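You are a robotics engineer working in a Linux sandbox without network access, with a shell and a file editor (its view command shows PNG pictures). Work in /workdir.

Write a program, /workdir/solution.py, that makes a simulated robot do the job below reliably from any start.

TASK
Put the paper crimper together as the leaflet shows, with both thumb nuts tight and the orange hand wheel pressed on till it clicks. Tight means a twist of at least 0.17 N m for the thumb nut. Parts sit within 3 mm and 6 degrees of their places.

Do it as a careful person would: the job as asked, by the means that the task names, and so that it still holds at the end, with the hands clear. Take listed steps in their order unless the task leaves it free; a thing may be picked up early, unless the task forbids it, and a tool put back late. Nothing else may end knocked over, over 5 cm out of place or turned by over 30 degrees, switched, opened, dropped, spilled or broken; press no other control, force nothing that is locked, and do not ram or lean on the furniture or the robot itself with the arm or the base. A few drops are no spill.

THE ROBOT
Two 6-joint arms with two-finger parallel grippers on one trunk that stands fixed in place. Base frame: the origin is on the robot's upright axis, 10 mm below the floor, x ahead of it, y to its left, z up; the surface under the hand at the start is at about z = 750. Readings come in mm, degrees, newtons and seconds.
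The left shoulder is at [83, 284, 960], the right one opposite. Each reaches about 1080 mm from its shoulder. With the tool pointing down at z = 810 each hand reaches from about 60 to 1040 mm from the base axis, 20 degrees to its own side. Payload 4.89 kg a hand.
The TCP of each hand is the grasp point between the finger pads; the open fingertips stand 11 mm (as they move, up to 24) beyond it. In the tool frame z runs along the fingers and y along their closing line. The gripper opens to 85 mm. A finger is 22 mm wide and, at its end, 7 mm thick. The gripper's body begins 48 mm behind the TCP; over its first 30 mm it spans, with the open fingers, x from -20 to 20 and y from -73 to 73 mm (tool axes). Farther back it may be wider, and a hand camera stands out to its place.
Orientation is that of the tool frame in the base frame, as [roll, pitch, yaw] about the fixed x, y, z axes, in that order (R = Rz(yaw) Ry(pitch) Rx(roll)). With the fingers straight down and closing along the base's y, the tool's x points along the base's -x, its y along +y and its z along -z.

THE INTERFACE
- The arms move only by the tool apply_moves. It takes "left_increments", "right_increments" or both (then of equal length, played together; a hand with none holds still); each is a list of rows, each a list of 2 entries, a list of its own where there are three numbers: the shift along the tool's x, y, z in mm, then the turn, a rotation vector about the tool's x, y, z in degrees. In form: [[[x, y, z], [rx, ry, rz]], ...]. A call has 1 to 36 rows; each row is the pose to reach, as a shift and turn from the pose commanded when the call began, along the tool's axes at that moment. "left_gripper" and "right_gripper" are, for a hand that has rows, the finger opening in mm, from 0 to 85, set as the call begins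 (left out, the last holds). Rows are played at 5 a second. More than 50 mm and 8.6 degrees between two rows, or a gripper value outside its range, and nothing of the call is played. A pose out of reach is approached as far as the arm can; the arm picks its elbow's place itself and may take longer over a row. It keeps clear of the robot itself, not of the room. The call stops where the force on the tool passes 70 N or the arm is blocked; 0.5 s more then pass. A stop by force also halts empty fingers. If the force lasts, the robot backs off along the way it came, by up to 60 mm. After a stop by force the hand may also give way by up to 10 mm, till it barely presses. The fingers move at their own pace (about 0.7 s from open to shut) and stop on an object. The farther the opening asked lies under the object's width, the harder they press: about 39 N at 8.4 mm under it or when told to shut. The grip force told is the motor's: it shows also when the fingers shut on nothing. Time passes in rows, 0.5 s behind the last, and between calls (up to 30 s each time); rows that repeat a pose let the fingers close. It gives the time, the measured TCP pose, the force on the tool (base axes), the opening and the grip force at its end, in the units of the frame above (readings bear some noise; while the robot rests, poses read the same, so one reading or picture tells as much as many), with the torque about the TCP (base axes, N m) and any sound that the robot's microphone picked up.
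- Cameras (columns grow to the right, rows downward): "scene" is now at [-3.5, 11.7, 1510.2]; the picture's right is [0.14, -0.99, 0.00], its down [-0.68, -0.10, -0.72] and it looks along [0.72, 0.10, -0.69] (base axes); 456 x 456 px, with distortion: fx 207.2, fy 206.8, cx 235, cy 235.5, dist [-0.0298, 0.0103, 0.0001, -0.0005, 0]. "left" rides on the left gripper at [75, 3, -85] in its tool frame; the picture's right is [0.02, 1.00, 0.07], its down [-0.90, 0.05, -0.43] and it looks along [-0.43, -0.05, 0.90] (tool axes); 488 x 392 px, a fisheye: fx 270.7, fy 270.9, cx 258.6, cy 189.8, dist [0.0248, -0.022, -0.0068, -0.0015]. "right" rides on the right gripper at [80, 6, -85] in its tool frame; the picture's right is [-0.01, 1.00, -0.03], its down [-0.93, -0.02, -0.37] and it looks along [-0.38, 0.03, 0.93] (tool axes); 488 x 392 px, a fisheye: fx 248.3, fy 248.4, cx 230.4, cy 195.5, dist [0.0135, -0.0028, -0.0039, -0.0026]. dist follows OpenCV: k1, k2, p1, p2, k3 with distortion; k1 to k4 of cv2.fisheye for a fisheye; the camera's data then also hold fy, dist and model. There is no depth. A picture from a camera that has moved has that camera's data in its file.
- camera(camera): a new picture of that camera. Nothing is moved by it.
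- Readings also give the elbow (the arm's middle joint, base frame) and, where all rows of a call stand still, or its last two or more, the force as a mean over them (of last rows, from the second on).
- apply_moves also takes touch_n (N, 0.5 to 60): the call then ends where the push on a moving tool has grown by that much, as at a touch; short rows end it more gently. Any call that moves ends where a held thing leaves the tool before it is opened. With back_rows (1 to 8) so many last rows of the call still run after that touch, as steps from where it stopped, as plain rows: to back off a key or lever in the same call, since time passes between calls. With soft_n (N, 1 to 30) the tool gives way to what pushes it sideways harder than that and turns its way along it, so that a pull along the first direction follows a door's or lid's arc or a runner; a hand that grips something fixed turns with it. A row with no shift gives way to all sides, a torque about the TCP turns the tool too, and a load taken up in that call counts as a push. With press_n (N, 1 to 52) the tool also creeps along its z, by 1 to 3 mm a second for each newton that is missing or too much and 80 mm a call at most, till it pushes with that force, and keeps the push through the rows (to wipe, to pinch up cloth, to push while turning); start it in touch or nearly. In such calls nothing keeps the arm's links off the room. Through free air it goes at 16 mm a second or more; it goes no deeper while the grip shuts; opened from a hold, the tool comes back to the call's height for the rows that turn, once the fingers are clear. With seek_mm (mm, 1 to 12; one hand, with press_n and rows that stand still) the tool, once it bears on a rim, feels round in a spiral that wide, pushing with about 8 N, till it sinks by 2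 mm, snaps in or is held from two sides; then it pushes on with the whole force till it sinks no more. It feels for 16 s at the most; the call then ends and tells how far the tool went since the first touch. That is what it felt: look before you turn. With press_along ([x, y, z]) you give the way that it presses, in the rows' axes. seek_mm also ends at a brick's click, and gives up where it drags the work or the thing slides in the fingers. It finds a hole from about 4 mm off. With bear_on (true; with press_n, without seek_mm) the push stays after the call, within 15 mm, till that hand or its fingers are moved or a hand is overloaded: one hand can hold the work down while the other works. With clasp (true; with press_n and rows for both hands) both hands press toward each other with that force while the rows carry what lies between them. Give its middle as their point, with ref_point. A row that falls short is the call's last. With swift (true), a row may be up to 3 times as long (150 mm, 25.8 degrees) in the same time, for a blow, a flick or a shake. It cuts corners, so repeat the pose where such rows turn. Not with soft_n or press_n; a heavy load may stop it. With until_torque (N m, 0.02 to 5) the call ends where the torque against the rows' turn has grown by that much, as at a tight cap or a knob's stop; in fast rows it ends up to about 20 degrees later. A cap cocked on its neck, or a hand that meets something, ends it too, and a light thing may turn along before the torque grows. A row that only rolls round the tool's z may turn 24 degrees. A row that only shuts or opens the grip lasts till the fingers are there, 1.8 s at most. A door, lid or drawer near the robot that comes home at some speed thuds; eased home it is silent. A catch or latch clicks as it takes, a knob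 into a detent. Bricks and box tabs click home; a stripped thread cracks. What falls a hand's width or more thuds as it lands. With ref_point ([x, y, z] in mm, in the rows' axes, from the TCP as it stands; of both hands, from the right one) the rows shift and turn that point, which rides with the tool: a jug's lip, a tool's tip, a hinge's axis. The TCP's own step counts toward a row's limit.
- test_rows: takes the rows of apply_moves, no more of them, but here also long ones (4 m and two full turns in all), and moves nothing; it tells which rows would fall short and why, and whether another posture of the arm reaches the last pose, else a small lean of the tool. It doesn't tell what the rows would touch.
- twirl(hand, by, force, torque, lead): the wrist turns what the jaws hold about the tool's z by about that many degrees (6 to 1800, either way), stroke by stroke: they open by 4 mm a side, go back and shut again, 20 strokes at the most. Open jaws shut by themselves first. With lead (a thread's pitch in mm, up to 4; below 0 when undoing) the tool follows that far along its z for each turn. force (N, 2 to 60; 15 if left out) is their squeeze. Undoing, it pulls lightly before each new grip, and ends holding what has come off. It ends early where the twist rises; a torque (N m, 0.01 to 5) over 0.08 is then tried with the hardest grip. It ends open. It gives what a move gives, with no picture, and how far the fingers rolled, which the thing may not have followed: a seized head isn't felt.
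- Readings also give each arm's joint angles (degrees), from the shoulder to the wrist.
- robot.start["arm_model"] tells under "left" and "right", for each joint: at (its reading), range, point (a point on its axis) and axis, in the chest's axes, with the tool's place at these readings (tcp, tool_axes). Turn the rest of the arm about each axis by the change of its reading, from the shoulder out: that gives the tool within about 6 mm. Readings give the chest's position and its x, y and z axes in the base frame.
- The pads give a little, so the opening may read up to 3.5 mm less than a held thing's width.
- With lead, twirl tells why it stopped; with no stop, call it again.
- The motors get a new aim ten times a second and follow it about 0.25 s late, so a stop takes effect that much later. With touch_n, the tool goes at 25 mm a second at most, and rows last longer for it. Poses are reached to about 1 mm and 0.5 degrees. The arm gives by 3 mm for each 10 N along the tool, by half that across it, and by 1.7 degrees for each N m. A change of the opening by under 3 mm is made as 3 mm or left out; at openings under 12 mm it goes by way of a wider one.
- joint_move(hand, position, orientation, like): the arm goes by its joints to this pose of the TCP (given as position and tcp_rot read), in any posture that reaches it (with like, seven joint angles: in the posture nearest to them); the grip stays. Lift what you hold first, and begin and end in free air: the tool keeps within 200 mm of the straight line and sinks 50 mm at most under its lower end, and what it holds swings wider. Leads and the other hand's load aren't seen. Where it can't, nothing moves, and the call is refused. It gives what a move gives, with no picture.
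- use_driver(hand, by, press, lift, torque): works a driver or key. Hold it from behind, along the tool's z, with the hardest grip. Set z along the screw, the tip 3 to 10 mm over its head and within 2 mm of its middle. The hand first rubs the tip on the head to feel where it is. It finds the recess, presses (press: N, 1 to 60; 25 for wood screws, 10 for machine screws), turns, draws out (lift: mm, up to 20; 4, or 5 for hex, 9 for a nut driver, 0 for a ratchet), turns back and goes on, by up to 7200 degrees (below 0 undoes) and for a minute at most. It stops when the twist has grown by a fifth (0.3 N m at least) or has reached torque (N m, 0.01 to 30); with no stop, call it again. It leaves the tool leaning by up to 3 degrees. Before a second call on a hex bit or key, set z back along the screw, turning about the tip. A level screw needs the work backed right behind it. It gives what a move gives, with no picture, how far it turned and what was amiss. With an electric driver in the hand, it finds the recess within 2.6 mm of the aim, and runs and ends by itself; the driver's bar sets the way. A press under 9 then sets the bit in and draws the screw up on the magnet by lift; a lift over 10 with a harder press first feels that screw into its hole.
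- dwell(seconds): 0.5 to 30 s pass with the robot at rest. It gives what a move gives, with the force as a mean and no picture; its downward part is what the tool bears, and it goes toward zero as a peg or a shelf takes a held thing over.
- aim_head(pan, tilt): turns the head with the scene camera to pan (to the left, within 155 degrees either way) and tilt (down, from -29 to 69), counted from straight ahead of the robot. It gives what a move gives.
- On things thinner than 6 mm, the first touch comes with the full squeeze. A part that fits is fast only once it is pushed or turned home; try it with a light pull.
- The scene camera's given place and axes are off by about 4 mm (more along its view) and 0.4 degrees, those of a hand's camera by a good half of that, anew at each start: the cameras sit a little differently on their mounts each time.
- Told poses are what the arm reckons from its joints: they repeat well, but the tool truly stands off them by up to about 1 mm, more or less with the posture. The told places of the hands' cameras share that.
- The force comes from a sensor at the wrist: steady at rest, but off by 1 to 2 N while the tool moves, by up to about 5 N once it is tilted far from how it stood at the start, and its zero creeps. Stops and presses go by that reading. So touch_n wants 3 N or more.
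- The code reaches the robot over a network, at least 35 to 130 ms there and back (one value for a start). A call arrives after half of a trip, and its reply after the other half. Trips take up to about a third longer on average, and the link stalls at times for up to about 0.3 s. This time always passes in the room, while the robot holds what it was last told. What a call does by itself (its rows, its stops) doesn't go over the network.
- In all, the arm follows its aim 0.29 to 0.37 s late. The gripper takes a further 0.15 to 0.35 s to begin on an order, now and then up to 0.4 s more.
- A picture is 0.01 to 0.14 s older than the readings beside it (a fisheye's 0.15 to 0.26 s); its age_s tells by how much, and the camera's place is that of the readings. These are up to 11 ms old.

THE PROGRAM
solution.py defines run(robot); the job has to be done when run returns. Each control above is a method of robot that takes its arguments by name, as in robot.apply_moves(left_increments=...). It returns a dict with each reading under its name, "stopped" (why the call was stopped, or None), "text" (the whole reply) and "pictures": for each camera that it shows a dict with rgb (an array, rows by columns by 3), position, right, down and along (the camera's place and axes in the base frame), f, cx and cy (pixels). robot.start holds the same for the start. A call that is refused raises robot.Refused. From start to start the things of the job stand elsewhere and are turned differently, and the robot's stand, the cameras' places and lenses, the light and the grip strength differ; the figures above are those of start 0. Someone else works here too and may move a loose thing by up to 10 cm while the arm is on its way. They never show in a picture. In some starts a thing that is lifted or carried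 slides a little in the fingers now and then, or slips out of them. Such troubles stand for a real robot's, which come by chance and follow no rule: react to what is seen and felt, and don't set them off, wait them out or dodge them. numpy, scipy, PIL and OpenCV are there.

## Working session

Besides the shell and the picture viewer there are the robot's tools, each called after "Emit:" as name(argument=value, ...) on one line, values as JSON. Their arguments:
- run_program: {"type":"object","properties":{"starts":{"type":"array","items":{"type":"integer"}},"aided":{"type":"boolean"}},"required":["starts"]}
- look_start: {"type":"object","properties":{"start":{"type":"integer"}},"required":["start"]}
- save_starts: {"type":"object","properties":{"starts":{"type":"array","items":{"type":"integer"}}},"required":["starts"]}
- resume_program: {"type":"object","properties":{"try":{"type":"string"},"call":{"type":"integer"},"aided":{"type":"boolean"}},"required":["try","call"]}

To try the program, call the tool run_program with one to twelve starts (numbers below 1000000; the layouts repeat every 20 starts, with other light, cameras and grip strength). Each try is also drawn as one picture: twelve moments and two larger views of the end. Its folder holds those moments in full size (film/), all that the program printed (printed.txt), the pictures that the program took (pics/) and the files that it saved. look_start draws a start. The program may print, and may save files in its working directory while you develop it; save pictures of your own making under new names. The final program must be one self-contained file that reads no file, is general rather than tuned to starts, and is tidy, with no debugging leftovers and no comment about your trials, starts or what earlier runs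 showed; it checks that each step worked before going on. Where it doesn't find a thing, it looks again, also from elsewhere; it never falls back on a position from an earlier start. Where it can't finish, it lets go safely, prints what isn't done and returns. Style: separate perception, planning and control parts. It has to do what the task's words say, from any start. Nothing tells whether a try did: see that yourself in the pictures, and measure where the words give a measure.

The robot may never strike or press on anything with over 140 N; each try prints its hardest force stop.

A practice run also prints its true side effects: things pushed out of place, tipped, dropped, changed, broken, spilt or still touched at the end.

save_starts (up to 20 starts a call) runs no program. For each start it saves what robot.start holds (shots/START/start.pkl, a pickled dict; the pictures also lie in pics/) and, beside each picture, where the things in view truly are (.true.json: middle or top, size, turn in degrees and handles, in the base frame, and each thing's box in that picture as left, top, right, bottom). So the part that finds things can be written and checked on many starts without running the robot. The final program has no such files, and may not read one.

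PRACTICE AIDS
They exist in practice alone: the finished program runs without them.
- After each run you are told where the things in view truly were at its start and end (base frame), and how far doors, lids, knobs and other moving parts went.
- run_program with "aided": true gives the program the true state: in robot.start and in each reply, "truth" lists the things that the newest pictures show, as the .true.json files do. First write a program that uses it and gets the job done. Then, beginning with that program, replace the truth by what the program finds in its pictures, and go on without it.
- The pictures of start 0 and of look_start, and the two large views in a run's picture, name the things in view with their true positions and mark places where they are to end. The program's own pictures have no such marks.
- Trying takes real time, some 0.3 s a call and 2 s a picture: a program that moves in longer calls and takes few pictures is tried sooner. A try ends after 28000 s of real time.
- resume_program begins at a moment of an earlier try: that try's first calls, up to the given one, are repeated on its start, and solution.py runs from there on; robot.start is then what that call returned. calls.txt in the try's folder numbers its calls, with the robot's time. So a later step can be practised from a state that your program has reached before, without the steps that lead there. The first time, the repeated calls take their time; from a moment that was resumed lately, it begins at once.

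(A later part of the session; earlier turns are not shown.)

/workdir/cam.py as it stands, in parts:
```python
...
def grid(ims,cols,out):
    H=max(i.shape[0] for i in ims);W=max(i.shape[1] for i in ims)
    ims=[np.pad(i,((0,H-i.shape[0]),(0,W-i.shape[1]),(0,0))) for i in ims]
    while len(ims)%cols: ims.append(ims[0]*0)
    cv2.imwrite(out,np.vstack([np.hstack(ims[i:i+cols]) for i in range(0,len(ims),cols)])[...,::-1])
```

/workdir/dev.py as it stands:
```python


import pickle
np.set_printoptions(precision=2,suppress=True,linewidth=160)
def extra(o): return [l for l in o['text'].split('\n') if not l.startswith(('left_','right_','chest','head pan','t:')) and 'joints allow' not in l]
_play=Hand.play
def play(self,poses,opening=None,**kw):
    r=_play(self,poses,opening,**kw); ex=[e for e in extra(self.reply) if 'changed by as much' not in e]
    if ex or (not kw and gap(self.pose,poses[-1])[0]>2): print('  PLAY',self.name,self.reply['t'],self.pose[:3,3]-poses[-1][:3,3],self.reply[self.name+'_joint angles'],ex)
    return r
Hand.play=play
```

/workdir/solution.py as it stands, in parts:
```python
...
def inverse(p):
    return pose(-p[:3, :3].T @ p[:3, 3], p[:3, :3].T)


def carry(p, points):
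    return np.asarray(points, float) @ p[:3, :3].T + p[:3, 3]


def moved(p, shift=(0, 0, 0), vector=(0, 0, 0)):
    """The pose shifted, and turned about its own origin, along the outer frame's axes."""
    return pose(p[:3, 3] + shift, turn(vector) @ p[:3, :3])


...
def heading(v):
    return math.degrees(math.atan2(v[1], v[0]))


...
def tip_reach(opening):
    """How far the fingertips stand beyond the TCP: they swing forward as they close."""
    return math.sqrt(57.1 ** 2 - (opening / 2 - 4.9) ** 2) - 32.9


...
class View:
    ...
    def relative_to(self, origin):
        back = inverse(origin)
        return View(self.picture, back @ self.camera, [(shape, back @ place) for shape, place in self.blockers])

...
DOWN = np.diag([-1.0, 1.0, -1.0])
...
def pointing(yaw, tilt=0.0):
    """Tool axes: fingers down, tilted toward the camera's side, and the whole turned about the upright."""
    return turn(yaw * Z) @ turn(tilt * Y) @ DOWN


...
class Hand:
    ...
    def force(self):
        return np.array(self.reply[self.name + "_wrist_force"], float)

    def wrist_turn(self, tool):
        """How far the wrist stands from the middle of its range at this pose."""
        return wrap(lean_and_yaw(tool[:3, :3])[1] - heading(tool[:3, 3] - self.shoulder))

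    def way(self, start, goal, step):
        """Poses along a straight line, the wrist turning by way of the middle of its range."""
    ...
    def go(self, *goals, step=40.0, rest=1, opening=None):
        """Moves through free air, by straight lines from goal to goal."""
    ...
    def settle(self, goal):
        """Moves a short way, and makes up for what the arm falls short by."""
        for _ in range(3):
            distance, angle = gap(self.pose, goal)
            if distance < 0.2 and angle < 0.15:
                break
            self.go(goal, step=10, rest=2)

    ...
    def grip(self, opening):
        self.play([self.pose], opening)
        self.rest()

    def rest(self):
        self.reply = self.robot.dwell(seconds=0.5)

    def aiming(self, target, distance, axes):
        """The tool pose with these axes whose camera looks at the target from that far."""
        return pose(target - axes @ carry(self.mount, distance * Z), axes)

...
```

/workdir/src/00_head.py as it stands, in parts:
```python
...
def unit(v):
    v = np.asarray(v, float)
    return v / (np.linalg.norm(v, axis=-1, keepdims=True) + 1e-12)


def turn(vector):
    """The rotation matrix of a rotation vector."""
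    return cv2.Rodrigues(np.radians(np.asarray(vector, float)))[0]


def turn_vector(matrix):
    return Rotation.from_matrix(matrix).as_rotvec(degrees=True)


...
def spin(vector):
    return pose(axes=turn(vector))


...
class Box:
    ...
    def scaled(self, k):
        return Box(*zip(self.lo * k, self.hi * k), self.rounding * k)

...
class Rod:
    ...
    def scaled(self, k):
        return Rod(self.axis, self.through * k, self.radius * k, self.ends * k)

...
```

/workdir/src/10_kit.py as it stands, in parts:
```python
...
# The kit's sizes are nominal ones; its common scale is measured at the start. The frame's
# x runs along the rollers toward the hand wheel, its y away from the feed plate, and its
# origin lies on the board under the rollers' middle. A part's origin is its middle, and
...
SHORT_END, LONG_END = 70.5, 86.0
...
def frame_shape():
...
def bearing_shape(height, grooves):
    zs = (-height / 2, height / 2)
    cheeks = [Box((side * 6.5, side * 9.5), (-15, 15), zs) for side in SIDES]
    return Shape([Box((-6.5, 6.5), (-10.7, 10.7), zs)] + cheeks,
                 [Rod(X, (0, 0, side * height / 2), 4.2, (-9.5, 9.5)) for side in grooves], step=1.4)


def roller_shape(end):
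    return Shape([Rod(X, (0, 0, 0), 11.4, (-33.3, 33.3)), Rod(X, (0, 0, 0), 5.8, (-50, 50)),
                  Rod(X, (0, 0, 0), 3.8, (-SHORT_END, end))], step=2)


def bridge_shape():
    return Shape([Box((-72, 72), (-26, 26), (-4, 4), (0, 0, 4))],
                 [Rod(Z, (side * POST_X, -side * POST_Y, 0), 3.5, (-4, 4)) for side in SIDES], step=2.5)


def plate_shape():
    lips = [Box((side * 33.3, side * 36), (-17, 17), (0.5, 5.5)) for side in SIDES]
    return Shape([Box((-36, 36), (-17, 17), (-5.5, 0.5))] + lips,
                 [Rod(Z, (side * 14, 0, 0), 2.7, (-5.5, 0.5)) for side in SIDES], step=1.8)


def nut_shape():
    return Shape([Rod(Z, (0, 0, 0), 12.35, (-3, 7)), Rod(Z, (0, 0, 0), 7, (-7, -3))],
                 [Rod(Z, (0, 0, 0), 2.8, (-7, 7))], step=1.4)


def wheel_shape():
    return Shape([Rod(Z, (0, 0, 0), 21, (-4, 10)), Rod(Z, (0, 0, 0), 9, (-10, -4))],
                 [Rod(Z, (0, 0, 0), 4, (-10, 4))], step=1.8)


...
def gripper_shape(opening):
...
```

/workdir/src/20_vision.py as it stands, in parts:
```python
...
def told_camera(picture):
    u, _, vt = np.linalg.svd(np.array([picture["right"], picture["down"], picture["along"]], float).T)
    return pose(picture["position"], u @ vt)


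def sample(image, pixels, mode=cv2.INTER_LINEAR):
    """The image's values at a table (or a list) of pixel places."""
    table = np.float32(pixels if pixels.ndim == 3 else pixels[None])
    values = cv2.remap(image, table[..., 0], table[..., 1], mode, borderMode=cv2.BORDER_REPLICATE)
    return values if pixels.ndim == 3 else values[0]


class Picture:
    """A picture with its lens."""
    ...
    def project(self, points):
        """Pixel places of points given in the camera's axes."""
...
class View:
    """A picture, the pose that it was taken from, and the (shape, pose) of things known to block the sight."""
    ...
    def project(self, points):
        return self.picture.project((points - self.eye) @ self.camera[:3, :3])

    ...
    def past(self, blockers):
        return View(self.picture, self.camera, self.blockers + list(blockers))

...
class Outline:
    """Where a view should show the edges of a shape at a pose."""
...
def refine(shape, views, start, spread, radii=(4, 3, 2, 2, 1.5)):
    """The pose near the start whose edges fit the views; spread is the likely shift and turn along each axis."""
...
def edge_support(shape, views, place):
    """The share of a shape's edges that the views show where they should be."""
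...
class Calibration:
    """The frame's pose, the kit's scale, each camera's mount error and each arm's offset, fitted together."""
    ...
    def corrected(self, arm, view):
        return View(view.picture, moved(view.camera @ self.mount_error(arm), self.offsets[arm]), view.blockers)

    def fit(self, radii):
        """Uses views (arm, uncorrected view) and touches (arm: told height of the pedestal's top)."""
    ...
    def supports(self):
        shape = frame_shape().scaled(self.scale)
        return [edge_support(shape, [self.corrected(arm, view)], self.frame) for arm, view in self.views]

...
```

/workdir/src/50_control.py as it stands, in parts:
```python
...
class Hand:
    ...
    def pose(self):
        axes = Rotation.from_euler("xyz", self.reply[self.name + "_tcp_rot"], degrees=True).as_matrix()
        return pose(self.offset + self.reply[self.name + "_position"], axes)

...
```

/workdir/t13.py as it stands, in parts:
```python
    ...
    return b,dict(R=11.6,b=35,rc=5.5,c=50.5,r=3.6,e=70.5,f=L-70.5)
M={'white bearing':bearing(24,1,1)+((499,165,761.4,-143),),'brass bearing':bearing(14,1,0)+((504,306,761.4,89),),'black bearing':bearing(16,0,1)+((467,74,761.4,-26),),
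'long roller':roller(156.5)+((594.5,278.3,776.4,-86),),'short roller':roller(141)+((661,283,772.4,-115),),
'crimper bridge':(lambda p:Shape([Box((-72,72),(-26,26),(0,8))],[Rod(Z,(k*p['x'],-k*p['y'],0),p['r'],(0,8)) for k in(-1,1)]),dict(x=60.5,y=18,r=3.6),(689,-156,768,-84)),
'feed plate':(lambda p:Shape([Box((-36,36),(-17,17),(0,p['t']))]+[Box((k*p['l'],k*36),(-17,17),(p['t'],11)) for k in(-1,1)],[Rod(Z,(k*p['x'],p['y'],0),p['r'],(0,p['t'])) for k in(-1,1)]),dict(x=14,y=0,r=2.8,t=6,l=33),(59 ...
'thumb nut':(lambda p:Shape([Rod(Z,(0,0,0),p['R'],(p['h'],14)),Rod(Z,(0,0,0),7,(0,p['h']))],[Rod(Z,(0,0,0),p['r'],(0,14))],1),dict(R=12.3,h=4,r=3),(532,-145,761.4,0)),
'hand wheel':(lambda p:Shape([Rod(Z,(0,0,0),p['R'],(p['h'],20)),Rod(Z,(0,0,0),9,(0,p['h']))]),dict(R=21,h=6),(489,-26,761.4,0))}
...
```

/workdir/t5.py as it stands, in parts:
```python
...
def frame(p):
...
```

```bash
cd /workdir && mkdir -p old && mv t[0-9]*.py t1.txt base.py cal0.pkl old/ && cat > lib.py <<'E'
import glob,pickle,time,sys
for f in sorted(glob.glob('/workdir/src/*.py')): exec(compile(open(f).read(),f,'exec'))
from cam import grid, Cam
np.set_printoptions(precision=2,suppress=True,linewidth=170)
STARTS=[0,1,2,3,5,6,7,8,9,11,14,16,19]
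def load(s):
    return pickle.load(open(f'/workdir/runs/{"009" if s==0 else "010"}_start{s}/log.pkl','rb'))
def rawview(v): return View(Picture(v['data']),told_camera(v['data']),[(gripper_shape(v['w']),v['tool'])])
E
cat > t20.py <<'E'
exec(open('lib.py').read())
for s in [3,7,5,19]:
    D=load(s); c=D['cal']; kt=[t for t in D['truth'] if 'board' in t['name']][0]['size'][0]/660
    for touch in(1,0):
        cal=Calibration(c['frame'],kt)
        cal.views=[(v['arm'],rawview(v)) for v in D['views'] if v['tag']=='cal']
        if touch: cal.touches=c['touches']
        ks=[]
        for r in (6,4,3,2,2,2,2,1.5,1.5,1.5): cal.fit((r,)); ks.append(cal.scale)
        print(s,touch,round(kt,4),np.round(ks,4).tolist(),cal.frame[:3,3],cal.mounts[:,:3].ravel(),np.mean(cal.supports()).round(3))
E
python3 t20.py
```

```text
3 1 0.9636 [0.9542, 0.953, 0.9534, 0.9515, 0.9515, 0.9517, 0.9515, 0.9493, 0.9493, 0.9494] [ 581.25 -109.11  757.14] [ 1.35  1.35 -0.76  0.    0.84 -3.56] 0.75
3 0 0.9636 [0.956, 0.9528, 0.9529, 0.9511, 0.9511, 0.9511, 0.9511, 0.9488, 0.9488, 0.9488] [ 581.24 -109.1   756.99] [ 1.29  1.11 -0.47 -0.02  0.82 -3.42] 0.75
7 1 0.9879 [0.9873, 0.9969, 0.9988, 0.9985, 0.9986, 0.9987, 0.9986, 0.9974, 0.9973, 0.9972] [533.98 -25.58 749.74] [ 1.82  3.01 -0.72 -0.73 -0.79 -2.37] 0.765
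7 0 0.9879 [0.9821, 0.9947, 0.9977, 0.9976, 0.9976, 0.9977, 0.9977, 0.9966, 0.9966, 0.9967] [533.97 -25.58 749.6 ] [ 1.8   2.99 -0.59 -0.71 -0.93 -2.1 ] 0.766
5 1 0.9909 [0.989, 0.9961, 0.9989, 0.9991, 0.9992, 0.9993, 0.9993, 0.9983, 0.9981, 0.9981] [558.45 -13.33 756.55] [ 0.41  1.09 -2.76 -3.66  1.12  0.65] 0.728
5 0 0.9909 [0.99, 0.9977, 1.0008, 1.0008, 1.0007, 1.0009, 1.0008, 0.9994, 0.9995, 0.9994] [558.47 -13.32 756.59] [ 0.4   1.22 -3.15 -3.68  1.12  0.36] 0.729
19 1 0.9258 [0.9178, 0.9164, 0.9174, 0.919, 0.9191, 0.919, 0.919, 0.9192, 0.9193, 0.9193] [498.04 -53.05 749.88] [-2.9   2.78 -2.28  0.82  0.37  1.15] 0.747
19 0 0.9258 [0.9193, 0.9166, 0.9176, 0.9188, 0.9187, 0.9187, 0.9188, 0.9187, 0.9189, 0.9189] [498.04 -53.07 750.26] [-2.89  2.97 -2.31  0.89  0.53  1.  ] 0.751
```

```bash
cd /workdir && cat > t20.py <<'E'
exec(open('lib.py').read())
for s in STARTS:
    D=load(s); c=D['cal']; kt=[t for t in D['truth'] if 'board' in t['name']][0]['size'][0]/660
    for touch in(1,):
        cal=Calibration(c['frame'],c['scale']); cal.mounts=c['mounts'].copy()
        cal.views=[(v['arm'],rawview(v)) for v in D['views']]
        if touch: cal.touches=c['touches']
        ks=[]
        for r in (3,2,2,1.5,1.5,1.5): cal.fit((r,)); ks.append(cal.scale)
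        print(s,round(kt,4),np.round(np.array(ks)/kt-1,4).tolist(),cal.frame[:3,3],cal.mounts[:,:3].ravel(),np.mean(cal.supports()).round(3))
E
python3 t20.py
```

```text
0 0.947 [-0.0039, -0.0041, -0.0042, -0.0041, -0.0041, -0.0041] [606.76  60.76 761.33] [-1.06  0.08  0.6   0.63  0.87  0.73] 0.746
1 0.9591 [-0.004, -0.0045, -0.0045, -0.0046, -0.0046, -0.0046] [509.29   0.74 749.4 ] [ 0.51  2.02  1.72 -0.45  0.24  0.72] 0.745
2 0.9455 [-0.005, -0.0054, -0.0054, -0.0056, -0.0056, -0.0056] [619.82 -47.56 748.16] [-0.71  0.79  1.77 -0.73 -1.14  0.95] 0.734
3 0.9636 [-0.0078, -0.0066, -0.0064, -0.0064, -0.0064, -0.0064] [ 581.31 -109.1   756.77] [ 1.11  0.71 -2.87  0.57  0.13 -5.4 ] 0.755
5 0.9909 [-0.0035, -0.0044, -0.0044, -0.0043, -0.0043, -0.0043] [558.31 -13.35 757.08] [ 1.1   0.51 -0.45 -2.49  1.23  3.35] 0.735
6 0.9985 [-0.005, -0.0048, -0.0047, -0.0046, -0.0046, -0.0046] [ 624.55 -123.89  749.3 ] [-0.94  2.39 -1.64 -0.33  2.68  0.11] 0.758
7 0.9879 [-0.0041, -0.0057, -0.0058, -0.0057, -0.0057, -0.0057] [533.8  -25.62 750.43] [ 1.51  2.95  2.6   0.   -0.93  1.1 ] 0.769
8 0.9652 [-0.0037, -0.0038, -0.0039, -0.0038, -0.0039, -0.0038] [598.49   1.65 744.08] [-0.66 -3.34 -1.24  1.29 -0.34  0.57] 0.758
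9 0.9773 [-0.0044, -0.0047, -0.0047, -0.0048, -0.0047, -0.0047] [574.93  16.55 757.17] [-2.78 -0.35  0.43  1.08  1.3  -0.35] 0.749
11 0.9833 [-0.0041, -0.0037, -0.0037, -0.0037, -0.0036, -0.0036] [513.45  16.09 757.89] [-0.48 -0.47 -2.95  0.47  1.83 -0.73] 0.729
14 0.9621 [-0.0035, -0.0035, -0.0035, -0.0036, -0.0036, -0.0036] [538.32  47.47 747.21] [-0.26  1.31 -1.29  1.61  1.67  0.01] 0.7
16 0.9424 [-0.006, -0.0054, -0.0054, -0.0054, -0.0055, -0.0055] [660.84 -82.83 743.25] [ 0.36  0.3  -4.23  0.79 -1.3   0.65] 0.775
19 0.9258 [-0.0068, -0.0064, -0.0064, -0.0064, -0.0064, -0.0064] [498.01 -53.05 749.85] [-2.96  2.45 -2.57  1.31 -0.42  1.16] 0.761
```

```bash
cd /workdir && mkdir -p cal && cat >> lib.py <<'E'
def truthk(D): return [t for t in D['truth'] if 'board' in t['name']][0]['size'][0]/660
def getcal(s):
    c=pickle.load(open(f'/workdir/cal/{s}.pkl','rb')); cal=Calibration(c['frame'],c['scale']); cal.mounts,cal.offsets=c['mounts'],c['offsets']; return cal
def draw(view,items,C,w=60,ppm=4,gain=.7):
    z=unit(C-view.eye); x=-view.camera[:3,0]; x=unit(x-z*(x@z)); y=np.cross(z,x); d=np.linalg.norm(C-view.eye)
    w,h=(w,w) if np.isscalar(w) else w
    u,v=np.meshgrid((np.arange(int(w*ppm))-w*ppm/2)/ppm,(np.arange(int(h*ppm))-h*ppm/2)/ppm)
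    im=sample(view.picture.rgb,view.project(C+u[...,None]*x+v[...,None]*y),cv2.INTER_CUBIC); im=(255*(im/255.)**gain).astype(np.uint8)
    for it,col in zip(items,[(255,0,0),(0,255,0),(255,255,0)]*9):
        q=Outline(view,*it).points-view.eye; q=q/(q@z)[:,None]*d
        for a,b in zip(q@x*ppm+w*ppm/2,q@y*ppm+h*ppm/2):
            a,b=int(round(a)),int(round(b))
            if 0<=a<im.shape[1] and 0<=b<im.shape[0]: im[b,a]=col
    return im
E
cat > t21.py <<'E'
exec(open('lib.py').read())
for s in STARTS:
    D=load(s); c=D['cal']
    cal=Calibration(c['frame'],c['scale']); cal.mounts=c['mounts'].copy()
    cal.views=[(v['arm'],rawview(v)) for v in D['views']]; cal.touches=c['touches']; cal.fit((3,2,2,1.5))
    pickle.dump(dict(frame=cal.frame,scale=cal.scale,mounts=cal.mounts,offsets=cal.offsets),open(f'cal/{s}.pkl','wb'))
E
python3 t21.py; cat > t22.py <<'E'
exec(open('lib.py').read())
SH={'brass bearing':bearing_shape(14,[1]),'white bearing':bearing_shape(24,[1,-1]),'black bearing':bearing_shape(16,[-1]),'long roller':roller_shape(LONG_END),'short roller':roller_shape(SHORT_END),'crimper bridge':bridge_shape(),'feed plate':plate_shape(),'hand wheel':wheel_shape(),'thumb nut':nut_shape()}
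s=int(sys.argv[1]); D=load(s); cal=getcal(s); k=cal.scale
views=[cal.corrected(v['arm'],rawview(v)).past([(frame_shape().scaled(k),cal.frame)]) for v in D['views']]
ims=[]; out=[]
for t in D['truth']:
    if t['name'] not in SH: continue
    sh=SH[t['name']].scaled(k); P=pose(t['centre'],turn(Z*t['yaw']))
    if 'roller' in t['name']:
        P=P@spin(-90*Z)
        if 'long' in t['name']: P=P@pose((-7.75*k,0,0))
    t0=time.time(); Q=refine(sh,views,P,[3,3,1,1,1,5],(3,2,2,1.5)); dt=time.time()-t0
    print(t['name'],Q[:3,3]-P[:3,3],turn_vector(Q[:3,:3]@P[:3,:3].T),'foot',round(Q[2,3]+sh.lo[2]-cal.frame[2,3],2),round(edge_support(sh,views,P),2),round(edge_support(sh,views,Q),2),round(dt,2))
    v=min([v for v in views if Outline(v,sh,Q).share>.9],key=lambda v:np.linalg.norm(v.eye-Q[:3,3]))
    w=2.3*sh.reach; ims.append(draw(v,[(sh,Q)],Q[:3,3],w,240/w)); out.append((t['name'],Q))
grid(ims,5,'v/a.png'); pickle.dump(out,open(f'cal/parts{s}.pkl','wb'))
E
python3 t22.py 0
```

```text
brass bearing [ 0.11  0.77 -0.32] [ 0.76 -0.14  0.07] foot -0.26 0.78 0.82 0.16
brass bearing [ 0.2   0.15 -0.06] [-0.21  1.23  0.08] foot 0.01 0.8 0.82 0.17
white bearing [-0.41  0.61 -0.31] [ 0.12  0.42 -0.19] foot 0.04 0.72 0.78 0.17
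white bearing [-0.66 -0.   -0.27] [-0.26  0.82 -0.05] foot 0.08 0.75 0.79 0.17
black bearing [-0.65  0.03 -0.22] [ 0.12  0.87 -0.18] foot -0.1 0.75 0.82 0.15
black bearing [ 0.26  0.42 -0.65] [ 0.38 -0.45  0.7 ] foot -0.53 0.76 0.8 0.14
long roller [-0.09  0.17  1.22] [1.35 0.11 0.52] foot 5.14 0.6 0.61 0.16
short roller [ 0.13  0.22 -0.26] [-0.05  0.02 -0.51] foot -0.34 0.65 0.66 0.16
crimper bridge [ 0.18 -0.43 -0.33] [-0.12 -0.95  0.1 ] foot 6.57 0.74 0.76 0.16
feed plate [ 0.25 -0.28  0.02] [-0.21 -0.71  0.14] foot 6.5 0.78 0.79 0.17
hand wheel [-0.4  -0.73 -0.19] [-0.27  0.42 -0.01] foot 0.05 0.73 0.83 0.12
thumb nut [-0.32  0.13 -0.35] [ 0.46  0.52 -0.01] foot -0.28 0.84 0.87 0.12
thumb nut [-0.29 -0.01 -0.36] [ 0.6  -0.11 -0.01] foot -0.29 0.84 0.86 0.11
```

View /workdir/v/a.png

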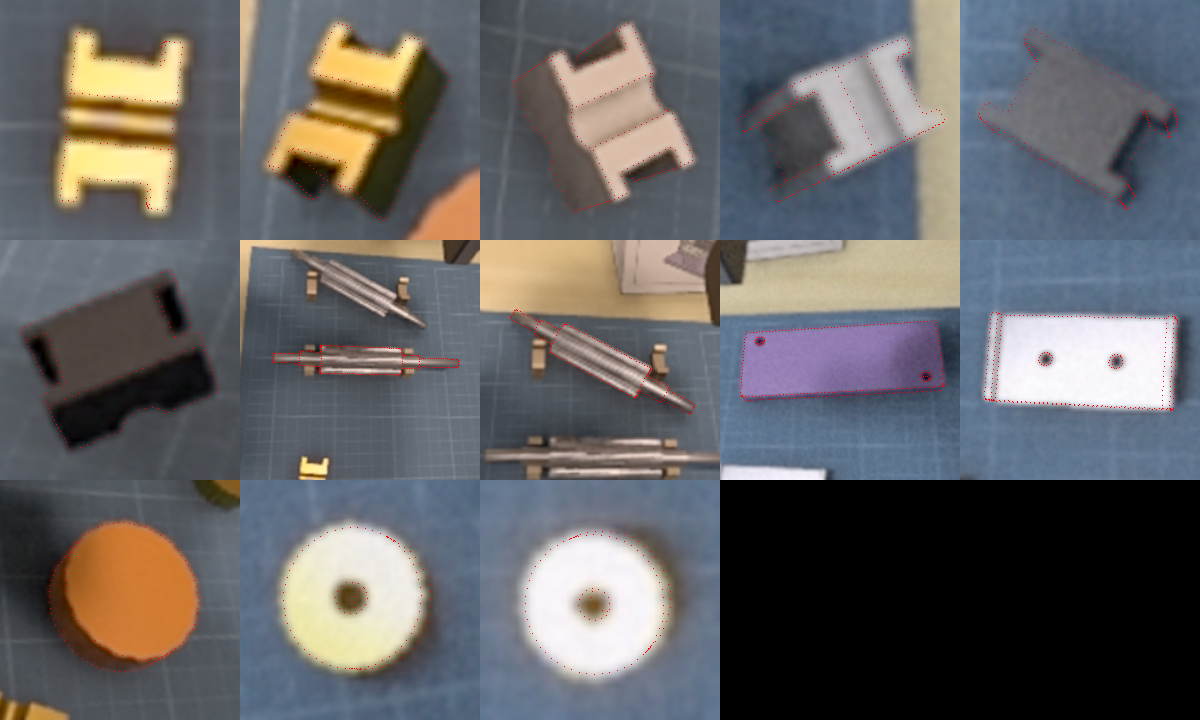

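```bash
cd /workdir && head -8 runs/009_start0/calls.txt | cut -c1-200; ls runs/009_start0; cat > xl.py <<'E'


import pickle
np.set_printoptions(precision=2,suppress=True,linewidth=160)
SH={'brass bearing':bearing_shape(14,[1]),'white bearing':bearing_shape(24,[1,-1]),'black bearing':bearing_shape(16,[-1]),'long roller':roller_shape(LONG_END),'short roller':roller_shape(SHORT_END),'crimper bridge':bridge_shape(),'feed plate':plate_shape(),'hand wheel':wheel_shape(),'thumb nut':nut_shape()}
class Counted:
    def __init__(s,robot,start,n): s.r=robot; s.start=start; s.n=n; s.Refused=robot.Refused
    def __getattr__(s,name):
        def f(**kw):
            s.n+=1; return getattr(s.r,name)(**kw)
        return f
class E:
    def __init__(e,robot,s,n=0,F=None):
        e.r=Counted(robot,pickle.load(open(f'/workdir/shots/{s}/start.pkl','rb')),n)
        c=pickle.load(open(f'/workdir/cal/{s}.pkl','rb')); e.F=c['frame'] if F is None else F; e.k=c['scale']; e.fs=frame_shape().scaled(e.k)
        e.hands=[Hand(e.r,0),Hand(e.r,1)]; e.log=[]
        for h in e.hands:
            h.reply=robot.start; h.offset=c['offsets'][h.arm]; h.mount_error=pose(c['mounts'][h.arm,:3],turn(c['mounts'][h.arm,3:]))
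        e.parts=pickle.load(open(f'/workdir/cal/parts{s}.pkl','rb'))
    def park(e,h): h.go(pose(e.F[:3,3]+(-100,h.side*320,290),DOWN),opening=85)
    def part(e,name,i=0): return SH[name].scaled(e.k),[p for n,p in e.parts if n==name][i]
    def look(e,h,tag,**kw):
        v=h.look(); e.log.append(dict(tag=tag,pic=v.picture.__dict__.copy(),camera=v.camera,tool=h.pose,w=h.opening,F=e.F,**kw)); pickle.dump(e.log,open('log.pkl','wb')); return v
    def pick(e,h,sh,P,T,op):
        G=P@T
        if abs(h.wrist_turn(G))>150: print('WRIST',h.wrist_turn(G))
        h.go(moved(h.pose,Z*max(0,e.F[2,3]+170-h.pose[2,3])),moved(G,Z*(e.F[2,3]+170-G[2,3])),G@pose((0,0,-25)),opening=op,rest=2)
        h.play(h.way(h.pose,G,4)+[G],touch_n=6); d=h.pose[:3,3]-G[:3,3]
        h.grip(0); H=inverse(T)@inverse(P)@P; H[[0,2],3]=(inverse(h.pose)@P)[[0,2],3]
        print('pick err',d,'w',h.opening,h.force)
        h.go(moved(h.pose,Z*(e.F[2,3]+170-G[2,3])),step=30)
        return H
    def relook(e,h,sh,H,tag):
        v=e.look(h,tag,H=H)
        H2=refine(sh,[v.relative_to(h.pose)],H,[1.5,.5,.3,.3,1,.5],(3,2,2,1.5))
        F2=refine(e.fs,[v.past([(sh,h.pose@H2)])],e.F,[3,3,.01,.01,.01,2],(4,3,2,2,1.5))
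        print(tag,'held d',H2[:3,3]-H[:3,3],turn_vector(H2[:3,:3]@H[:3,:3].T),'sup %.2f'%edge_support(sh,[v.relative_to(h.pose)],H2),'frame d',carry(inverse(e.F),F2[:3,3]),turn_vector(F2[:3,:3]@e.F[:3,:3].T)[2].round(2))
        e.F=F2
        return H2
    def rep(e,h,H,goal,tag):
        Q=inverse(e.F@goal)@h.pose@H
        print('  ',tag,'n',e.r.n,'rel',goal[:3,:3]@Q[:3,3],turn_vector(Q[:3,:3]),'F',h.force@e.F[:3,:3],'M',np.array(h.reply[h.name+'_moment'])@e.F[:3,:3],'w',h.opening)
    def place(e,h,sh,H,goal,above,tag,off=(0,0,0)):
        at=lambda z:e.F@moved(goal,Z*z+off)@inverse(H)
        h.go(moved(at(0),Z*(e.F[2,3]+170-at(0)[2,3])),at(above+12),rest=3,step=30)
        H=e.relook(h,sh,H,tag)
        h.settle(at(above+2)); e.rep(h,H,goal,'above')
        h.play(h.way(h.pose,at(-3),2),touch_n=4); h.rest(); e.rep(h,H,goal,'down')
        return H
    def release(e,h,extra=6):
        h.grip(h.opening+extra); h.go(moved(h.pose,Z*(e.F[2,3]+170-h.pose[2,3])),step=25)
    def truth(e,h,name):
        o=e.r.camera(camera=h.name)
        f=[t for t in o['truth'] if t['name']=='crimper frame']
        print('   truth',[(carry(inverse(e.F),t['centre'])/e.k,t['yaw'],t['tilt']) for t in o['truth'] if t['name']==name],[(t['centre'],t['yaw']) for t in f],'n',e.r.n)
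def top(yaw,tipz,w,tilt=0): return pose((0,0,tipz),pointing(yaw,tilt))@pose((0,0,-tip_reach(w)))
def near(h,P,T):
    return min([P,P@spin(180*Z)],key=lambda p:abs(h.wrist_turn(p@T)))
E
cat > x_a.py <<'E'
def run(robot):
    e=E(robot,0); L,R=e.hands; k=e.k
    e.park(L); e.park(R)
    sh,P=e.part('feed plate'); T=top(0,-6*k,34*k); P=near(R,P,T)
    H=e.pick(R,sh,P,T,48); e.place(R,sh,H,pose(np.array([0,-47,51.5])*k),6,'plate'); e.release(R); e.truth(R,'feed plate')
    for i,side in enumerate((1,-1)):
        sh,P=e.part('brass bearing',i); T=top(90,-2*k,19*k); P=near(R,P,T)
        H=e.pick(R,sh,P,T,32); e.place(R,sh,H,pose(np.array([60*side,0,33])*k),54*k,'brass'); e.release(R); e.truth(R,'brass bearing')
E
cat src/*.py dev.py xl.py x_a.py > solution.py; python3 -c "
import pickle
for n,p in pickle.load(open('cal/parts0.pkl','rb')): print(n,p[:3,3].round())"
```

```text
1 1.1 s aim_head
2 1.2 s camera
3 5.0 s apply_moves
4 5.1 s camera
5 7.6 s apply_moves
6 7.7 s camera
7 11.5 s apply_moves
8 11.6 s camera
calls.txt
film
film.png
log.pkl
pics
printed.txt
solution.py
brass bearing [504. 307. 768.]
brass bearing [450.   8. 768.]
white bearing [499. 166. 773.]
white bearing [439. 115. 773.]
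black bearing [466.  74. 769.]
black bearing [672. 114. 768.]
long roller [594. 278. 777.]
short roller [661. 283. 772.]
crimper bridge [ 689. -156.  772.]
feed plate [ 596. -120.  773.]
hand wheel [489. -27. 771.]
thumb nut [538. -70. 768.]
thumb nut [ 532. -145.  768.]
```

Emit:
run_program(starts=[0], aided=true)

```text
start 0: the program crashed; ended at 40 s after 20 calls; force stops 0; side effects: none; picture: runs/011_start0/film.png
truly, at the start (base frame, mm): brass bearing middle [504.0, 306.0, 768.0], turned 89.0 degrees; brass bearing middle [450.0, 8.0, 768.0], turned 163.0 degrees; white bearing middle [499.0, 165.0, 773.0], turned -143.0 degrees; white bearing middle [440.0, 115.0, 773.0], turned -56.0 degrees; black bearing middle [467.0, 74.0, 769.0], turned -26.0 degrees; black bearing middle [672.0, 114.0, 769.0], turned -48.0 degrees; long roller middle [595.0, 271.0, 776.0], turned 4.0 degrees; short roller middle [661.0, 283.0, 772.0], turned -25.0 degrees; crimper bridge middle [689.0, -156.0, 772.0], turned -84.0 degrees; feed plate middle [596.0, -120.0, 773.0], turned -89.0 degrees; hand wheel middle [489.0, -26.0, 771.0], turned -61.0 degrees; thumb nut middle [538.0, -70.0, 768.0], turned 70.0 degrees; thumb nut middle [532.0, -145.0, 768.0], turned -26.0 degrees; crimper frame middle [593.0, 60.0, 808.0], turned -86.0 degrees; blue project board middle [569.0, 58.0, 764.0], turned -86.0 degrees; leaflet middle [861.0, 76.0, 883.0], turned -81.0 degrees
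truly, at the end (base frame, mm): brass bearing middle [504.0, 306.0, 768.0], turned 89.0 degrees; brass bearing middle [450.0, 8.0, 768.0], turned 163.0 degrees; white bearing middle [499.0, 165.0, 773.0], turned -143.0 degrees; white bearing middle [440.0, 115.0, 773.0], turned -56.0 degrees; black bearing middle [467.0, 74.0, 769.0], turned -26.0 degrees; black bearing middle [672.0, 114.0, 769.0], turned -48.0 degrees; long roller middle [595.0, 271.0, 776.0], turned 4.0 degrees; short roller middle [661.0, 283.0, 772.0], turned -25.0 degrees; crimper bridge middle [689.0, -156.0, 772.0], turned -84.0 degrees; feed plate middle [563.0, 58.0, 810.0], turned 95.0 degrees; hand wheel middle [489.0, -26.0, 771.0], turned -61.0 degrees; thumb nut middle [538.0, -70.0, 768.0], turned 70.0 degrees; thumb nut middle [532.0, -145.0, 768.0], turned -26.0 degrees; crimper frame middle [593.0, 60.0, 808.0], turned -86.0 degrees; blue project board middle [569.0, 58.0, 764.0], turned -86.0 degrees; leaflet middle [861.0, 76.0, 883.0], turned -81.0 degrees
pick err [ 0.62 -0.23  0.14] w 32.0 [-0.1 -0.1  0.4]
plate held d [ 0.31  0.35 -0.07] [-0.03 -1.16  0.03] sup 0.76 frame d [0.48 0.98 0.  ] 0.06
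   above n 13 rel [ 0.27 -0.36  7.7 ] [-0.07  0.24  0.3 ] F [ 0.17  0.89 -0.2 ] M [-0.12  0.04  0.01] w 32.0
   down n 15 rel [-0.76 -0.5   0.2 ] [-0.17 -0.36  0.2 ] F [ 0.08 -0.31  0.4 ] M [ 0.02 -0.    0.01] w 32.0
   truth [(array([ -1.06, -47.53,  51.61]), 95.0, 0)] [([593.0, 60.0, 808.0], -86.0)] n 19
  PLAY right 40.4 [  9.17 -35.   117.25] [47.2, 49.8, 0.0, 49.3, 99.9, 89.3, 60.2] ['right hand out of reach, approached as far as the arm can: row 14 (row 14: the arm would meet the other arm; short by 16.0 mm and 5.0 degrees)']
Traceback (most recent call last):
  File "solution.py", line 729, in run
    H=e.pick(R,sh,P,T,32); e.place(R,sh,H,pose(np.array([60*side,0,33])*k),54*k,'brass'); e.release(R); e.truth(R,'brass bearing')
  File "solution.py", line 690, in pick
    h.go(moved(h.pose,Z*max(0,e.F[2,3]+170-h.pose[2,3])),moved(G,Z*(e.F[2,3]+170-G[2,3])),G@pose((0,0,-25)),opening=op,rest=2)
    ~~~~^^^^^^^^^^^^^^^^^^^^^^^^^^^^^^^^^^^^^^^^^^^^^^^^^^^^^^^^^^^^^^^^^^^^^^^^^^^^^^^^^^^^^^^^^^^^^^^^^^^^^^^^^^^^^^^^^^^^^^
  File "solution.py", line 624, in go
    raise Setback(f"the {self.name} hand fell short by {distance:.0f} mm and {angle:.0f} degrees")
<run_path>.Setback: the right hand fell short by 123 mm and 12 degrees
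```

```bash
cd /workdir && cat > x_a.py <<'E'
def run(robot):
    e=E(robot,0,19); L,R=e.hands; k=e.k
    # small-move behaviour
    P0=R.pose
    for d in [(1,0,0),(1,0,0),(-1,0,0),(-.5,0,0),(.5,0,0),(.3,0,0),(0,1,0),(0,-.5,0),(0,-.5,0),(0,.3,0),(0,0,-10),(0,0,-10),(0,0,10),(0,0,-3),(0,0,3),(0,0,0)]:
        a=R.pose; R.play([moved(a,d)]*2); b=R.pose; R.rest(); print(d,b[:3,3]-a[:3,3]-d,turn_vector(b[:3,:3]@a[:3,:3].T),R.pose[:3,3]-a[:3,3]-d,turn_vector(R.pose[:3,:3]@a[:3,:3].T))
    for i,side,h in((1,1,R),(0,-1,L)):
        sh,P=e.part('brass bearing',i); T=top(90,-2*k,19*k); P=near(h,P,T)
        H=e.pick(h,sh,P,T,32); e.place(h,sh,H,pose(np.array([60*side,0,33])*k),54*k,'brass'); e.release(h); e.truth(h,'brass bearing'); e.park(h)
E
cat src/*.py dev.py xl.py x_a.py > solution.py
```

```text
(no output)
```

Emit:
resume_program(try="011_start0", call=19, aided=true)

```text
start 0: the program ran to its end; ended at 144 s after 67 calls; force stops 0; side effects: none; picture: runs/012_start0/film.png
truly, at the start (base frame, mm): brass bearing middle [504.0, 306.0, 768.0], turned 89.0 degrees; brass bearing middle [450.0, 8.0, 768.0], turned 163.0 degrees; white bearing middle [499.0, 165.0, 773.0], turned -143.0 degrees; white bearing middle [440.0, 115.0, 773.0], turned -56.0 degrees; black bearing middle [467.0, 74.0, 769.0], turned -26.0 degrees; black bearing middle [672.0, 114.0, 769.0], turned -48.0 degrees; long roller middle [595.0, 271.0, 776.0], turned 4.0 degrees; short roller middle [661.0, 283.0, 772.0], turned -25.0 degrees; crimper bridge middle [689.0, -156.0, 772.0], turned -84.0 degrees; feed plate middle [596.0, -120.0, 773.0], turned -89.0 degrees; hand wheel middle [489.0, -26.0, 771.0], turned -61.0 degrees; thumb nut middle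 [538.0, -70.0, 768.0], turned 70.0 degrees; thumb nut middle [532.0, -145.0, 768.0], turned -26.0 degrees; crimper frame middle [593.0, 60.0, 808.0], turned -86.0 degrees; blue project board middle [569.0, 58.0, 764.0], turned -86.0 degrees; leaflet middle [861.0, 76.0, 883.0], turned -81.0 degrees
truly, at the end (base frame, mm): brass bearing middle [602.0, 117.0, 792.0], turned 94.0 degrees; brass bearing middle [611.0, 4.0, 792.0], turned 95.0 degrees; white bearing middle [499.0, 165.0, 773.0], turned -143.0 degrees; white bearing middle [440.0, 115.0, 773.0], turned -56.0 degrees; black bearing middle [467.0, 74.0, 769.0], turned -26.0 degrees; black bearing middle [672.0, 114.0, 769.0], turned -48.0 degrees; long roller middle [595.0, 271.0, 776.0], turned 4.0 degrees; short roller middle [661.0, 283.0, 772.0], turned -25.0 degrees; crimper bridge middle [689.0, -156.0, 772.0], turned -84.0 degrees; feed plate middle [563.0, 58.0, 810.0], turned 95.0 degrees; hand wheel middle [489.0, -26.0, 771.0], turned -61.0 degrees; thumb nut middle [538.0, -70.0, 768.0], turned 70.0 degrees; thumb nut middle [532.0, -145.0, 768.0], turned -26.0 degrees; crimper frame middle [594.0, 60.0, 808.0], turned -86.0 degrees; blue project board middle [569.0, 58.0, 764.0], turned -86.0 degrees
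(1, 0, 0) [ 0.4  0.  -0.3] [0. 0. 0.] [ 0.3  0.  -0.3] [0. 0. 0.]
(1, 0, 0) [ 0.1 -0.7 -0.1] [0. 0. 0.] [ 0.1 -0.6 -0.1] [0. 0. 0.]
(-1, 0, 0) [-0.2  0.7  0.2] [0. 0. 0.] [-0.2  0.6  0.2] [0. 0. 0.]
(-0.5, 0, 0) [0.5 0.  0. ] [0. 0. 0.] [0.5 0.  0. ] [0. 0. 0.]
(0.5, 0, 0) [-0.5  0.   0. ] [0. 0. 0.] [-0.5  0.   0. ] [0. 0. 0.]
(0.3, 0, 0) [-0.3  0.   0. ] [0. 0. 0.] [-0.3  0.   0. ] [0. 0. 0.]
(0, 1, 0) [ 0. -1.  0.] [0. 0. 0.] [ 0. -1.  0.] [0. 0. 0.]
(0, -0.5, 0) [0.  0.5 0. ] [0. 0. 0.] [0.  0.5 0. ] [0. 0. 0.]
(0, -0.5, 0) [0.  0.5 0. ] [0. 0. 0.] [0.  0.5 0. ] [0. 0. 0.]
(0, 0.3, 0) [ 0.  -0.3  0. ] [0. 0. 0.] [ 0.  -0.3  0. ] [0. 0. 0.]
(0, 0, -10) [ 0.2  0.2 -0.1] [0. 0. 0.] [ 0.2  0.2 -0.2] [0. 0. 0.]
(0, 0, -10) [ 0.  -0.1 -0.4] [0. 0. 0.] [ 0.  -0.1 -0.2] [0. 0. 0.]
(0, 0, 10) [0.3 0.2 0.4] [0. 0. 0.] [0.3 0.2 0.2] [0. 0. 0.]
(0, 0, -3) [-0.2  0.1 -0.1] [0. 0. 0.] [-0.2  0.1  0. ] [0. 0. 0.]
(0, 0, 3) [0. 0. 0.] [0. 0. 0.] [0.1 0.  0. ] [0. 0. 0.]
(0, 0, 0) [0. 0. 0.] [0. 0. 0.] [0. 0. 0.] [0. 0. 0.]
pick err [-0.23 -0.78 -0.11] w 18.0 [ 0.  -0.1  0.5]
brass held d [-0.23  0.15  0.02] [ 0.04 -0.04  0.07] sup 0.78 frame d [-0.32  0.47  0.  ] 0.26
   above n 62 rel [ 0.27 -0.16 53.08] [-0.16  0.26  0.26] F [-0.38  0.33 -0.6 ] M [-0.05 -0.05  0.01] w 18.0
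   down n 64 rel [0.05 0.29 0.38] [ 0.14 -0.14  0.16] F [ 0.18 -0.21  0.2 ] M [0.   0.04 0.01] w 18.0
   truth [(array([-267.42,  -88.85,    7.07]), 89.0, 0), (array([59.63, -0.63, 32.52]), 95.0, 0)] [([594.0, 60.0, 808.0], -86.0)] n 68
pick err [ 0.3   0.27 -0.14] w 18.0 [ 1.  -0.7  0.5]
brass held d [-1.19 -0.1   0.02] [ 0.   -0.01 -0.05] sup 0.83 frame d [0.36 0.14 0.  ] -0.37
   above n 79 rel [-0.21  0.09 52.8 ] [-0.39  0.3   0.35] F [-0.07  0.41 -0.4 ] M [-0.07  0.02  0.02] w 18.0
   down n 81 rel [-0.1  -0.12 -0.29] [ 0.11  0.2  -0.05] F [-2.65  0.79  0.4 ] M [-0.17  0.16  0.06] w 18.0
   truth [(array([-59.89,  -1.41,  32.52]), 94.0, 0), (array([60.31, -0.47, 32.52]), 95.0, 0)] [([594.0, 60.0, 808.0], -86.0)] n 85
```

```bash
cd /workdir && tail -3 runs/012_start0/calls.txt; cat > x_a.py <<'E'
def run(robot):
    e=E(robot,0,86); L,R=e.hands; k=e.k
    sh,P=e.part('long roller'); T=top(0,-7*k,23*k)
    H=e.pick(L,sh,P,T,36); e.place(L,sh,H,pose(np.array([0,0,40])*k),44*k,'long'); e.release(L); e.truth(L,'long roller')
    for i,side,h in((0,-1,L),(1,1,L)):
        sh,P=e.part('white bearing',i); T=top(90,0,19*k); P=near(h,P,T)
        H=e.pick(h,sh,P,T,32); e.place(h,sh,H,pose(np.array([60.3*side,0,52])*k),40*k,'white'); e.release(h); e.truth(h,'white bearing')
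    sh,P=e.part('short roller'); T=top(0,-7*k,23*k)
    H=e.pick(L,sh,P,T,36); e.place(L,sh,H,pose(np.array([0,0,64])*k),20*k,'short'); e.release(L); e.truth(L,'short roller')
    for i,side,h in((0,-1,L),(1,1,L)):
        sh,P=e.part('black bearing',i); T=top(90,-1*k,19*k); P=near(h,P,T)
        H=e.pick(h,sh,P,T,32); e.place(h,sh,H,pose(np.array([60.3*side,0,72])*k),16*k,'black'); e.release(h); e.truth(h,'black bearing')
    e.park(L)
    sh,P=e.part('crimper bridge'); T=top(0,-7*k,52*k); P=near(R,P,T)
    H=e.pick(R,sh,P,T,66); e.place(R,sh,H,pose(np.array([0,0,84])*k),20*k,'bridge'); e.release(R); e.truth(R,'crimper bridge')
E
cat src/*.py dev.py xl.py x_a.py > solution.py
```

```text
84 141.2 s apply_moves
85 141.3 s camera
86 143.9 s apply_moves
```

Emit:
resume_program(try="012_start0", call=86, aided=true)

```text
start 0: the program ran to its end; ended at 349 s after 114 calls; force stops 0; side effects: none; picture: runs/013_start0/film.png
truly, at the start (base frame, mm): brass bearing middle [504.0, 306.0, 768.0], turned 89.0 degrees; brass bearing middle [450.0, 8.0, 768.0], turned 163.0 degrees; white bearing middle [499.0, 165.0, 773.0], turned -143.0 degrees; white bearing middle [440.0, 115.0, 773.0], turned -56.0 degrees; black bearing middle [467.0, 74.0, 769.0], turned -26.0 degrees; black bearing middle [672.0, 114.0, 769.0], turned -48.0 degrees; long roller middle [595.0, 271.0, 776.0], turned 4.0 degrees; short roller middle [661.0, 283.0, 772.0], turned -25.0 degrees; crimper bridge middle [689.0, -156.0, 772.0], turned -84.0 degrees; feed plate middle [596.0, -120.0, 773.0], turned -89.0 degrees; hand wheel middle [489.0, -26.0, 771.0], turned -61.0 degrees; thumb nut middle [538.0, -70.0, 768.0], turned 70.0 degrees; thumb nut middle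 [532.0, -145.0, 768.0], turned -26.0 degrees; crimper frame middle [593.0, 60.0, 808.0], turned -86.0 degrees; blue project board middle [569.0, 58.0, 764.0], turned -86.0 degrees; leaflet middle [861.0, 76.0, 883.0], turned -81.0 degrees
truly, at the end (base frame, mm): brass bearing middle [602.0, 117.0, 792.0], turned 94.0 degrees; white bearing middle [602.0, 117.0, 810.0], turned -85.0 degrees; white bearing middle [611.0, 4.0, 810.0], turned -85.0 degrees; black bearing middle [602.0, 118.0, 829.0], turned 95.0 degrees; black bearing middle [611.0, 4.0, 829.0], turned -85.0 degrees; long roller middle [607.0, 53.0, 799.0], turned 4.0 degrees; short roller middle [607.0, 61.0, 821.0], turned 5.0 degrees; crimper bridge middle [606.0, 60.0, 841.0], turned 94.0 degrees; feed plate middle [562.0, 58.0, 810.0], turned 94.0 degrees; hand wheel middle [489.0, -26.0, 771.0], turned -61.0 degrees; thumb nut middle [538.0, -70.0, 768.0], turned 70.0 degrees; thumb nut middle [532.0, -145.0, 768.0], turned -26.0 degrees; crimper frame middle [594.0, 60.0, 808.0], turned -86.0 degrees; blue project board middle [569.0, 58.0, 764.0], turned -86.0 degrees; leaflet middle [861.0, 76.0, 883.0], turned -81.0 degrees
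,  51.61]), -85.0, 0), (array([ -69.36, -173.24,   12.37]), -56.0, 0)] [([594.0, 60.0, 808.0], -86.0)] n 118
pick err [-0.04 -0.06 -0.08] w 18.0 [0.6 0.5 0.2]
white held d [-0.74 -0.02  0.03] [ 0.06 -0.78 -0.02] sup 0.82 frame d [-0.52 -0.29  0.  ] 0.76
   above n 128 rel [-0.36  0.26 40.31] [ 0.08  0.24 -0.16] F [ 0.16  0.79 -0.7 ] M [-0.11  0.04  0.01] w 18.0
   down n 130 rel [-0.27  0.15 36.01] [ 0.08  0.24 -0.16] F [0.07 0.9  0.5 ] M [-0.15  0.    0.02] w 18.0
   truth [(array([-59.22,  -0.63,  51.61]), -85.0, 0), (array([60.98, -0.87, 51.61]), -86.0, 0)] [([594.0, 60.0, 808.0], -86.0)] n 134
pick err [0.51 0.21 0.48] w 21.6 [1.  0.4 0.2]
short held d [ 0.04  0.43 -0.07] [-0.    0.15  0.04] sup 0.67 frame d [0.05 0.72 0.  ] 0.13
   above n 144 rel [-0.18 -0.61 21.02] [ 0.1  -0.15 -0.14] F [ 0.04  0.5  -0.5 ] M [-0.07  0.03  0.01] w 21.6
   down n 146 rel [ 0.54  0.24 -0.78] [-0.2   0.05 -0.24] F [-0.41 -0.07  0.9 ] M [-0.08 -0.07  0.  ] w 21.6
   truth [(array([ 0.35, -0.94, 63.27]), 5.0, 90)] [([594.0, 60.0, 808.0], -86.0)] n 150
pick err [ 0.45 -0.63 -0.08] w 18.0 [0.5 0.  0.7]
black held d [-0.4   0.39  0.07] [-0.01 -0.17  0.02] sup 0.72 frame d [ 0.63 -0.59  0.  ] -0.77
   above n 160 rel [-0.4  -0.75 16.46] [-0.13  0.01  0.15] F [-0.14  0.91  0.5 ] M [-0.14 -0.    0.01] w 18.0
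   down n 162 rel [-0.38 -0.45 13.36] [-0.13  0.01  0.15] F [ 0.26  0.78 -0.2 ] M [-0.14  0.05 -0.02] w 18.0
   truth [(array([-60.98,  -1.37,  71.75]), 95.0, 0), (array([-51.54,  72.38,   8.13]), -48.0, 0)] [([594.0, 60.0, 808.0], -86.0)] n 166
pick err [ 0.67  0.18 -0.76] w 18.0 [ 0.7 -1.1  0.5]
black held d [-0.67  0.26 -0.02] [ 0.02  0.2  -0.01] sup 0.67 frame d [-1.25 -0.07  0.  ] 0.55
   above n 176 rel [-0.12  0.04 16.85] [-0.11 -0.02  0.24] F [0.07 0.9  0.2 ] M [-0.13  0.03  0.02] w 18.0
   down n 178 rel [ 0.18  0.02 -0.05] [-0.11 -0.02  0.24] F [0.21 0.08 0.7 ] M [-0.03  0.04  0.02] w 18.0
   truth [(array([-59.66,  -0.73,  71.75]), 95.0, 0), (array([61.6 , -0.86, 71.75]), -85.0, 0)] [([594.0, 60.0, 808.0], -86.0)] n 182
pick err [0.21 0.45 0.21] w 49.1 [ 0.1  0.  -0.3]
bridge held d [ 0.17  0.39 -0.48] [ 0.   -0.8   0.12] sup 0.75 frame d [ 1.83 -0.31 -0.  ] -0.2
   above n 194 rel [ 0.08  0.09 20.6 ] [-0.  -0.2  0.3] F [ 0.14  0.49 -0.9 ] M [-0.09  0.03 -0.  ] w 49.1
   down n 196 rel [-0.38  0.2   1.6 ] [-0.1  -0.3  -0.19] F [ 0.29 -0.12  1.1 ] M [-0.09 -0.12 -0.01] w 49.1
   truth [(array([ 0.05, -1.07, 84.48]), 94.0, 0)] [([594.0, 60.0, 808.0], -86.0)] n 200
```

```bash
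cd /workdir && head -9 runs/013_start0/printed.txt
cat > x_a.py <<'E'
def run(robot):
    e=E(robot,0,200); L,R=e.hands; k=e.k
    y0=heading(e.F[:3,1])
    vs=[]
    for yaw,tilt in((0,20),(70,10)):
        R.go(R.aiming(carry(e.F,(0,-10,45)),230,pointing(y0+yaw,tilt)),rest=3,opening=85); vs.append(e.look(R,'asm').past([(bridge_shape().scaled(k),e.F@pose((0,0,84*k)))]))
    F=refine(e.fs,vs,e.F,[3,3,.01,.01,.01,2]); print(carry(inverse(e.F),F[:3,3]),heading(F[:3,0])); e.F=F; print(F.tolist())
    sh,P=e.part('thumb nut',0); P=pose(P[:3,3]); T=top(0,-3*k,25*k)
    H=e.pick(R,sh,P,T,38); goal=pose(np.array([60,-18,95])*k,turn(90*Z)); H=e.place(R,sh,H,goal,12*k,'nut')
    for i in range(3):
        R.reply=e.r.twirl(hand='right',by=1800,lead=1.0,torque=0.25); print(R.reply['t'],R.reply['stopped'],extra(R.reply)); e.rep(R,H,goal,'twirl'); e.truth(R,'thumb nut')
        if 'torque' in R.reply['text'] or 'twist' in R.reply['text']: break
E
cat src/*.py dev.py xl.py x_a.py > solution.py
```

```text
pick err [ 1.21  0.2  -0.3 ] w 21.6 [0.8 0.2 0.2]
long held d [-0.04  0.01 -0.1 ] [-0.   -0.65  0.12] sup 0.74 frame d [0.23 0.65 0.  ] 0.21
   above n 96 rel [ 0.23  0.55 43.56] [ 0.1  -0.25  0.35] F [-0.12  1.01 -1.3 ] M [-0.15  0.01  0.01] w 21.6
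   down n 98 rel [-0.28 -0.44  1.07] [-0.3   0.25 -0.14] F [0.1 1.3 1.4] M [-0.19  0.08  0.01] w 21.6
   truth [(array([ 7.98, -1.06, 39.94]), 4.0, 90)] [([594.0, 60.0, 808.0], -86.0)] n 102
pick err [ 0.28 -0.31  0.56] w 18.0 [0.2 0.2 0.8]
white held d [-0.49  0.    0.07] [ 0.   -0.3  -0.02] sup 0.85 frame d [-0.31  0.07  0.  ] -0.51
   above n 112 rel [ 0.19  0.46 40.64] [ 0.1  -0.4   0.11] F [-0.27  0.52 -0.  ] M [-0.09 -0.02  0.02] w 18.0
   down n 114 rel [ 0.11  0.77 36.74] [ 0.1  -0.4   0.11] F [0.15 0.69 0.4 ] M [-0.07  0.04  0.01] w 18.0
```

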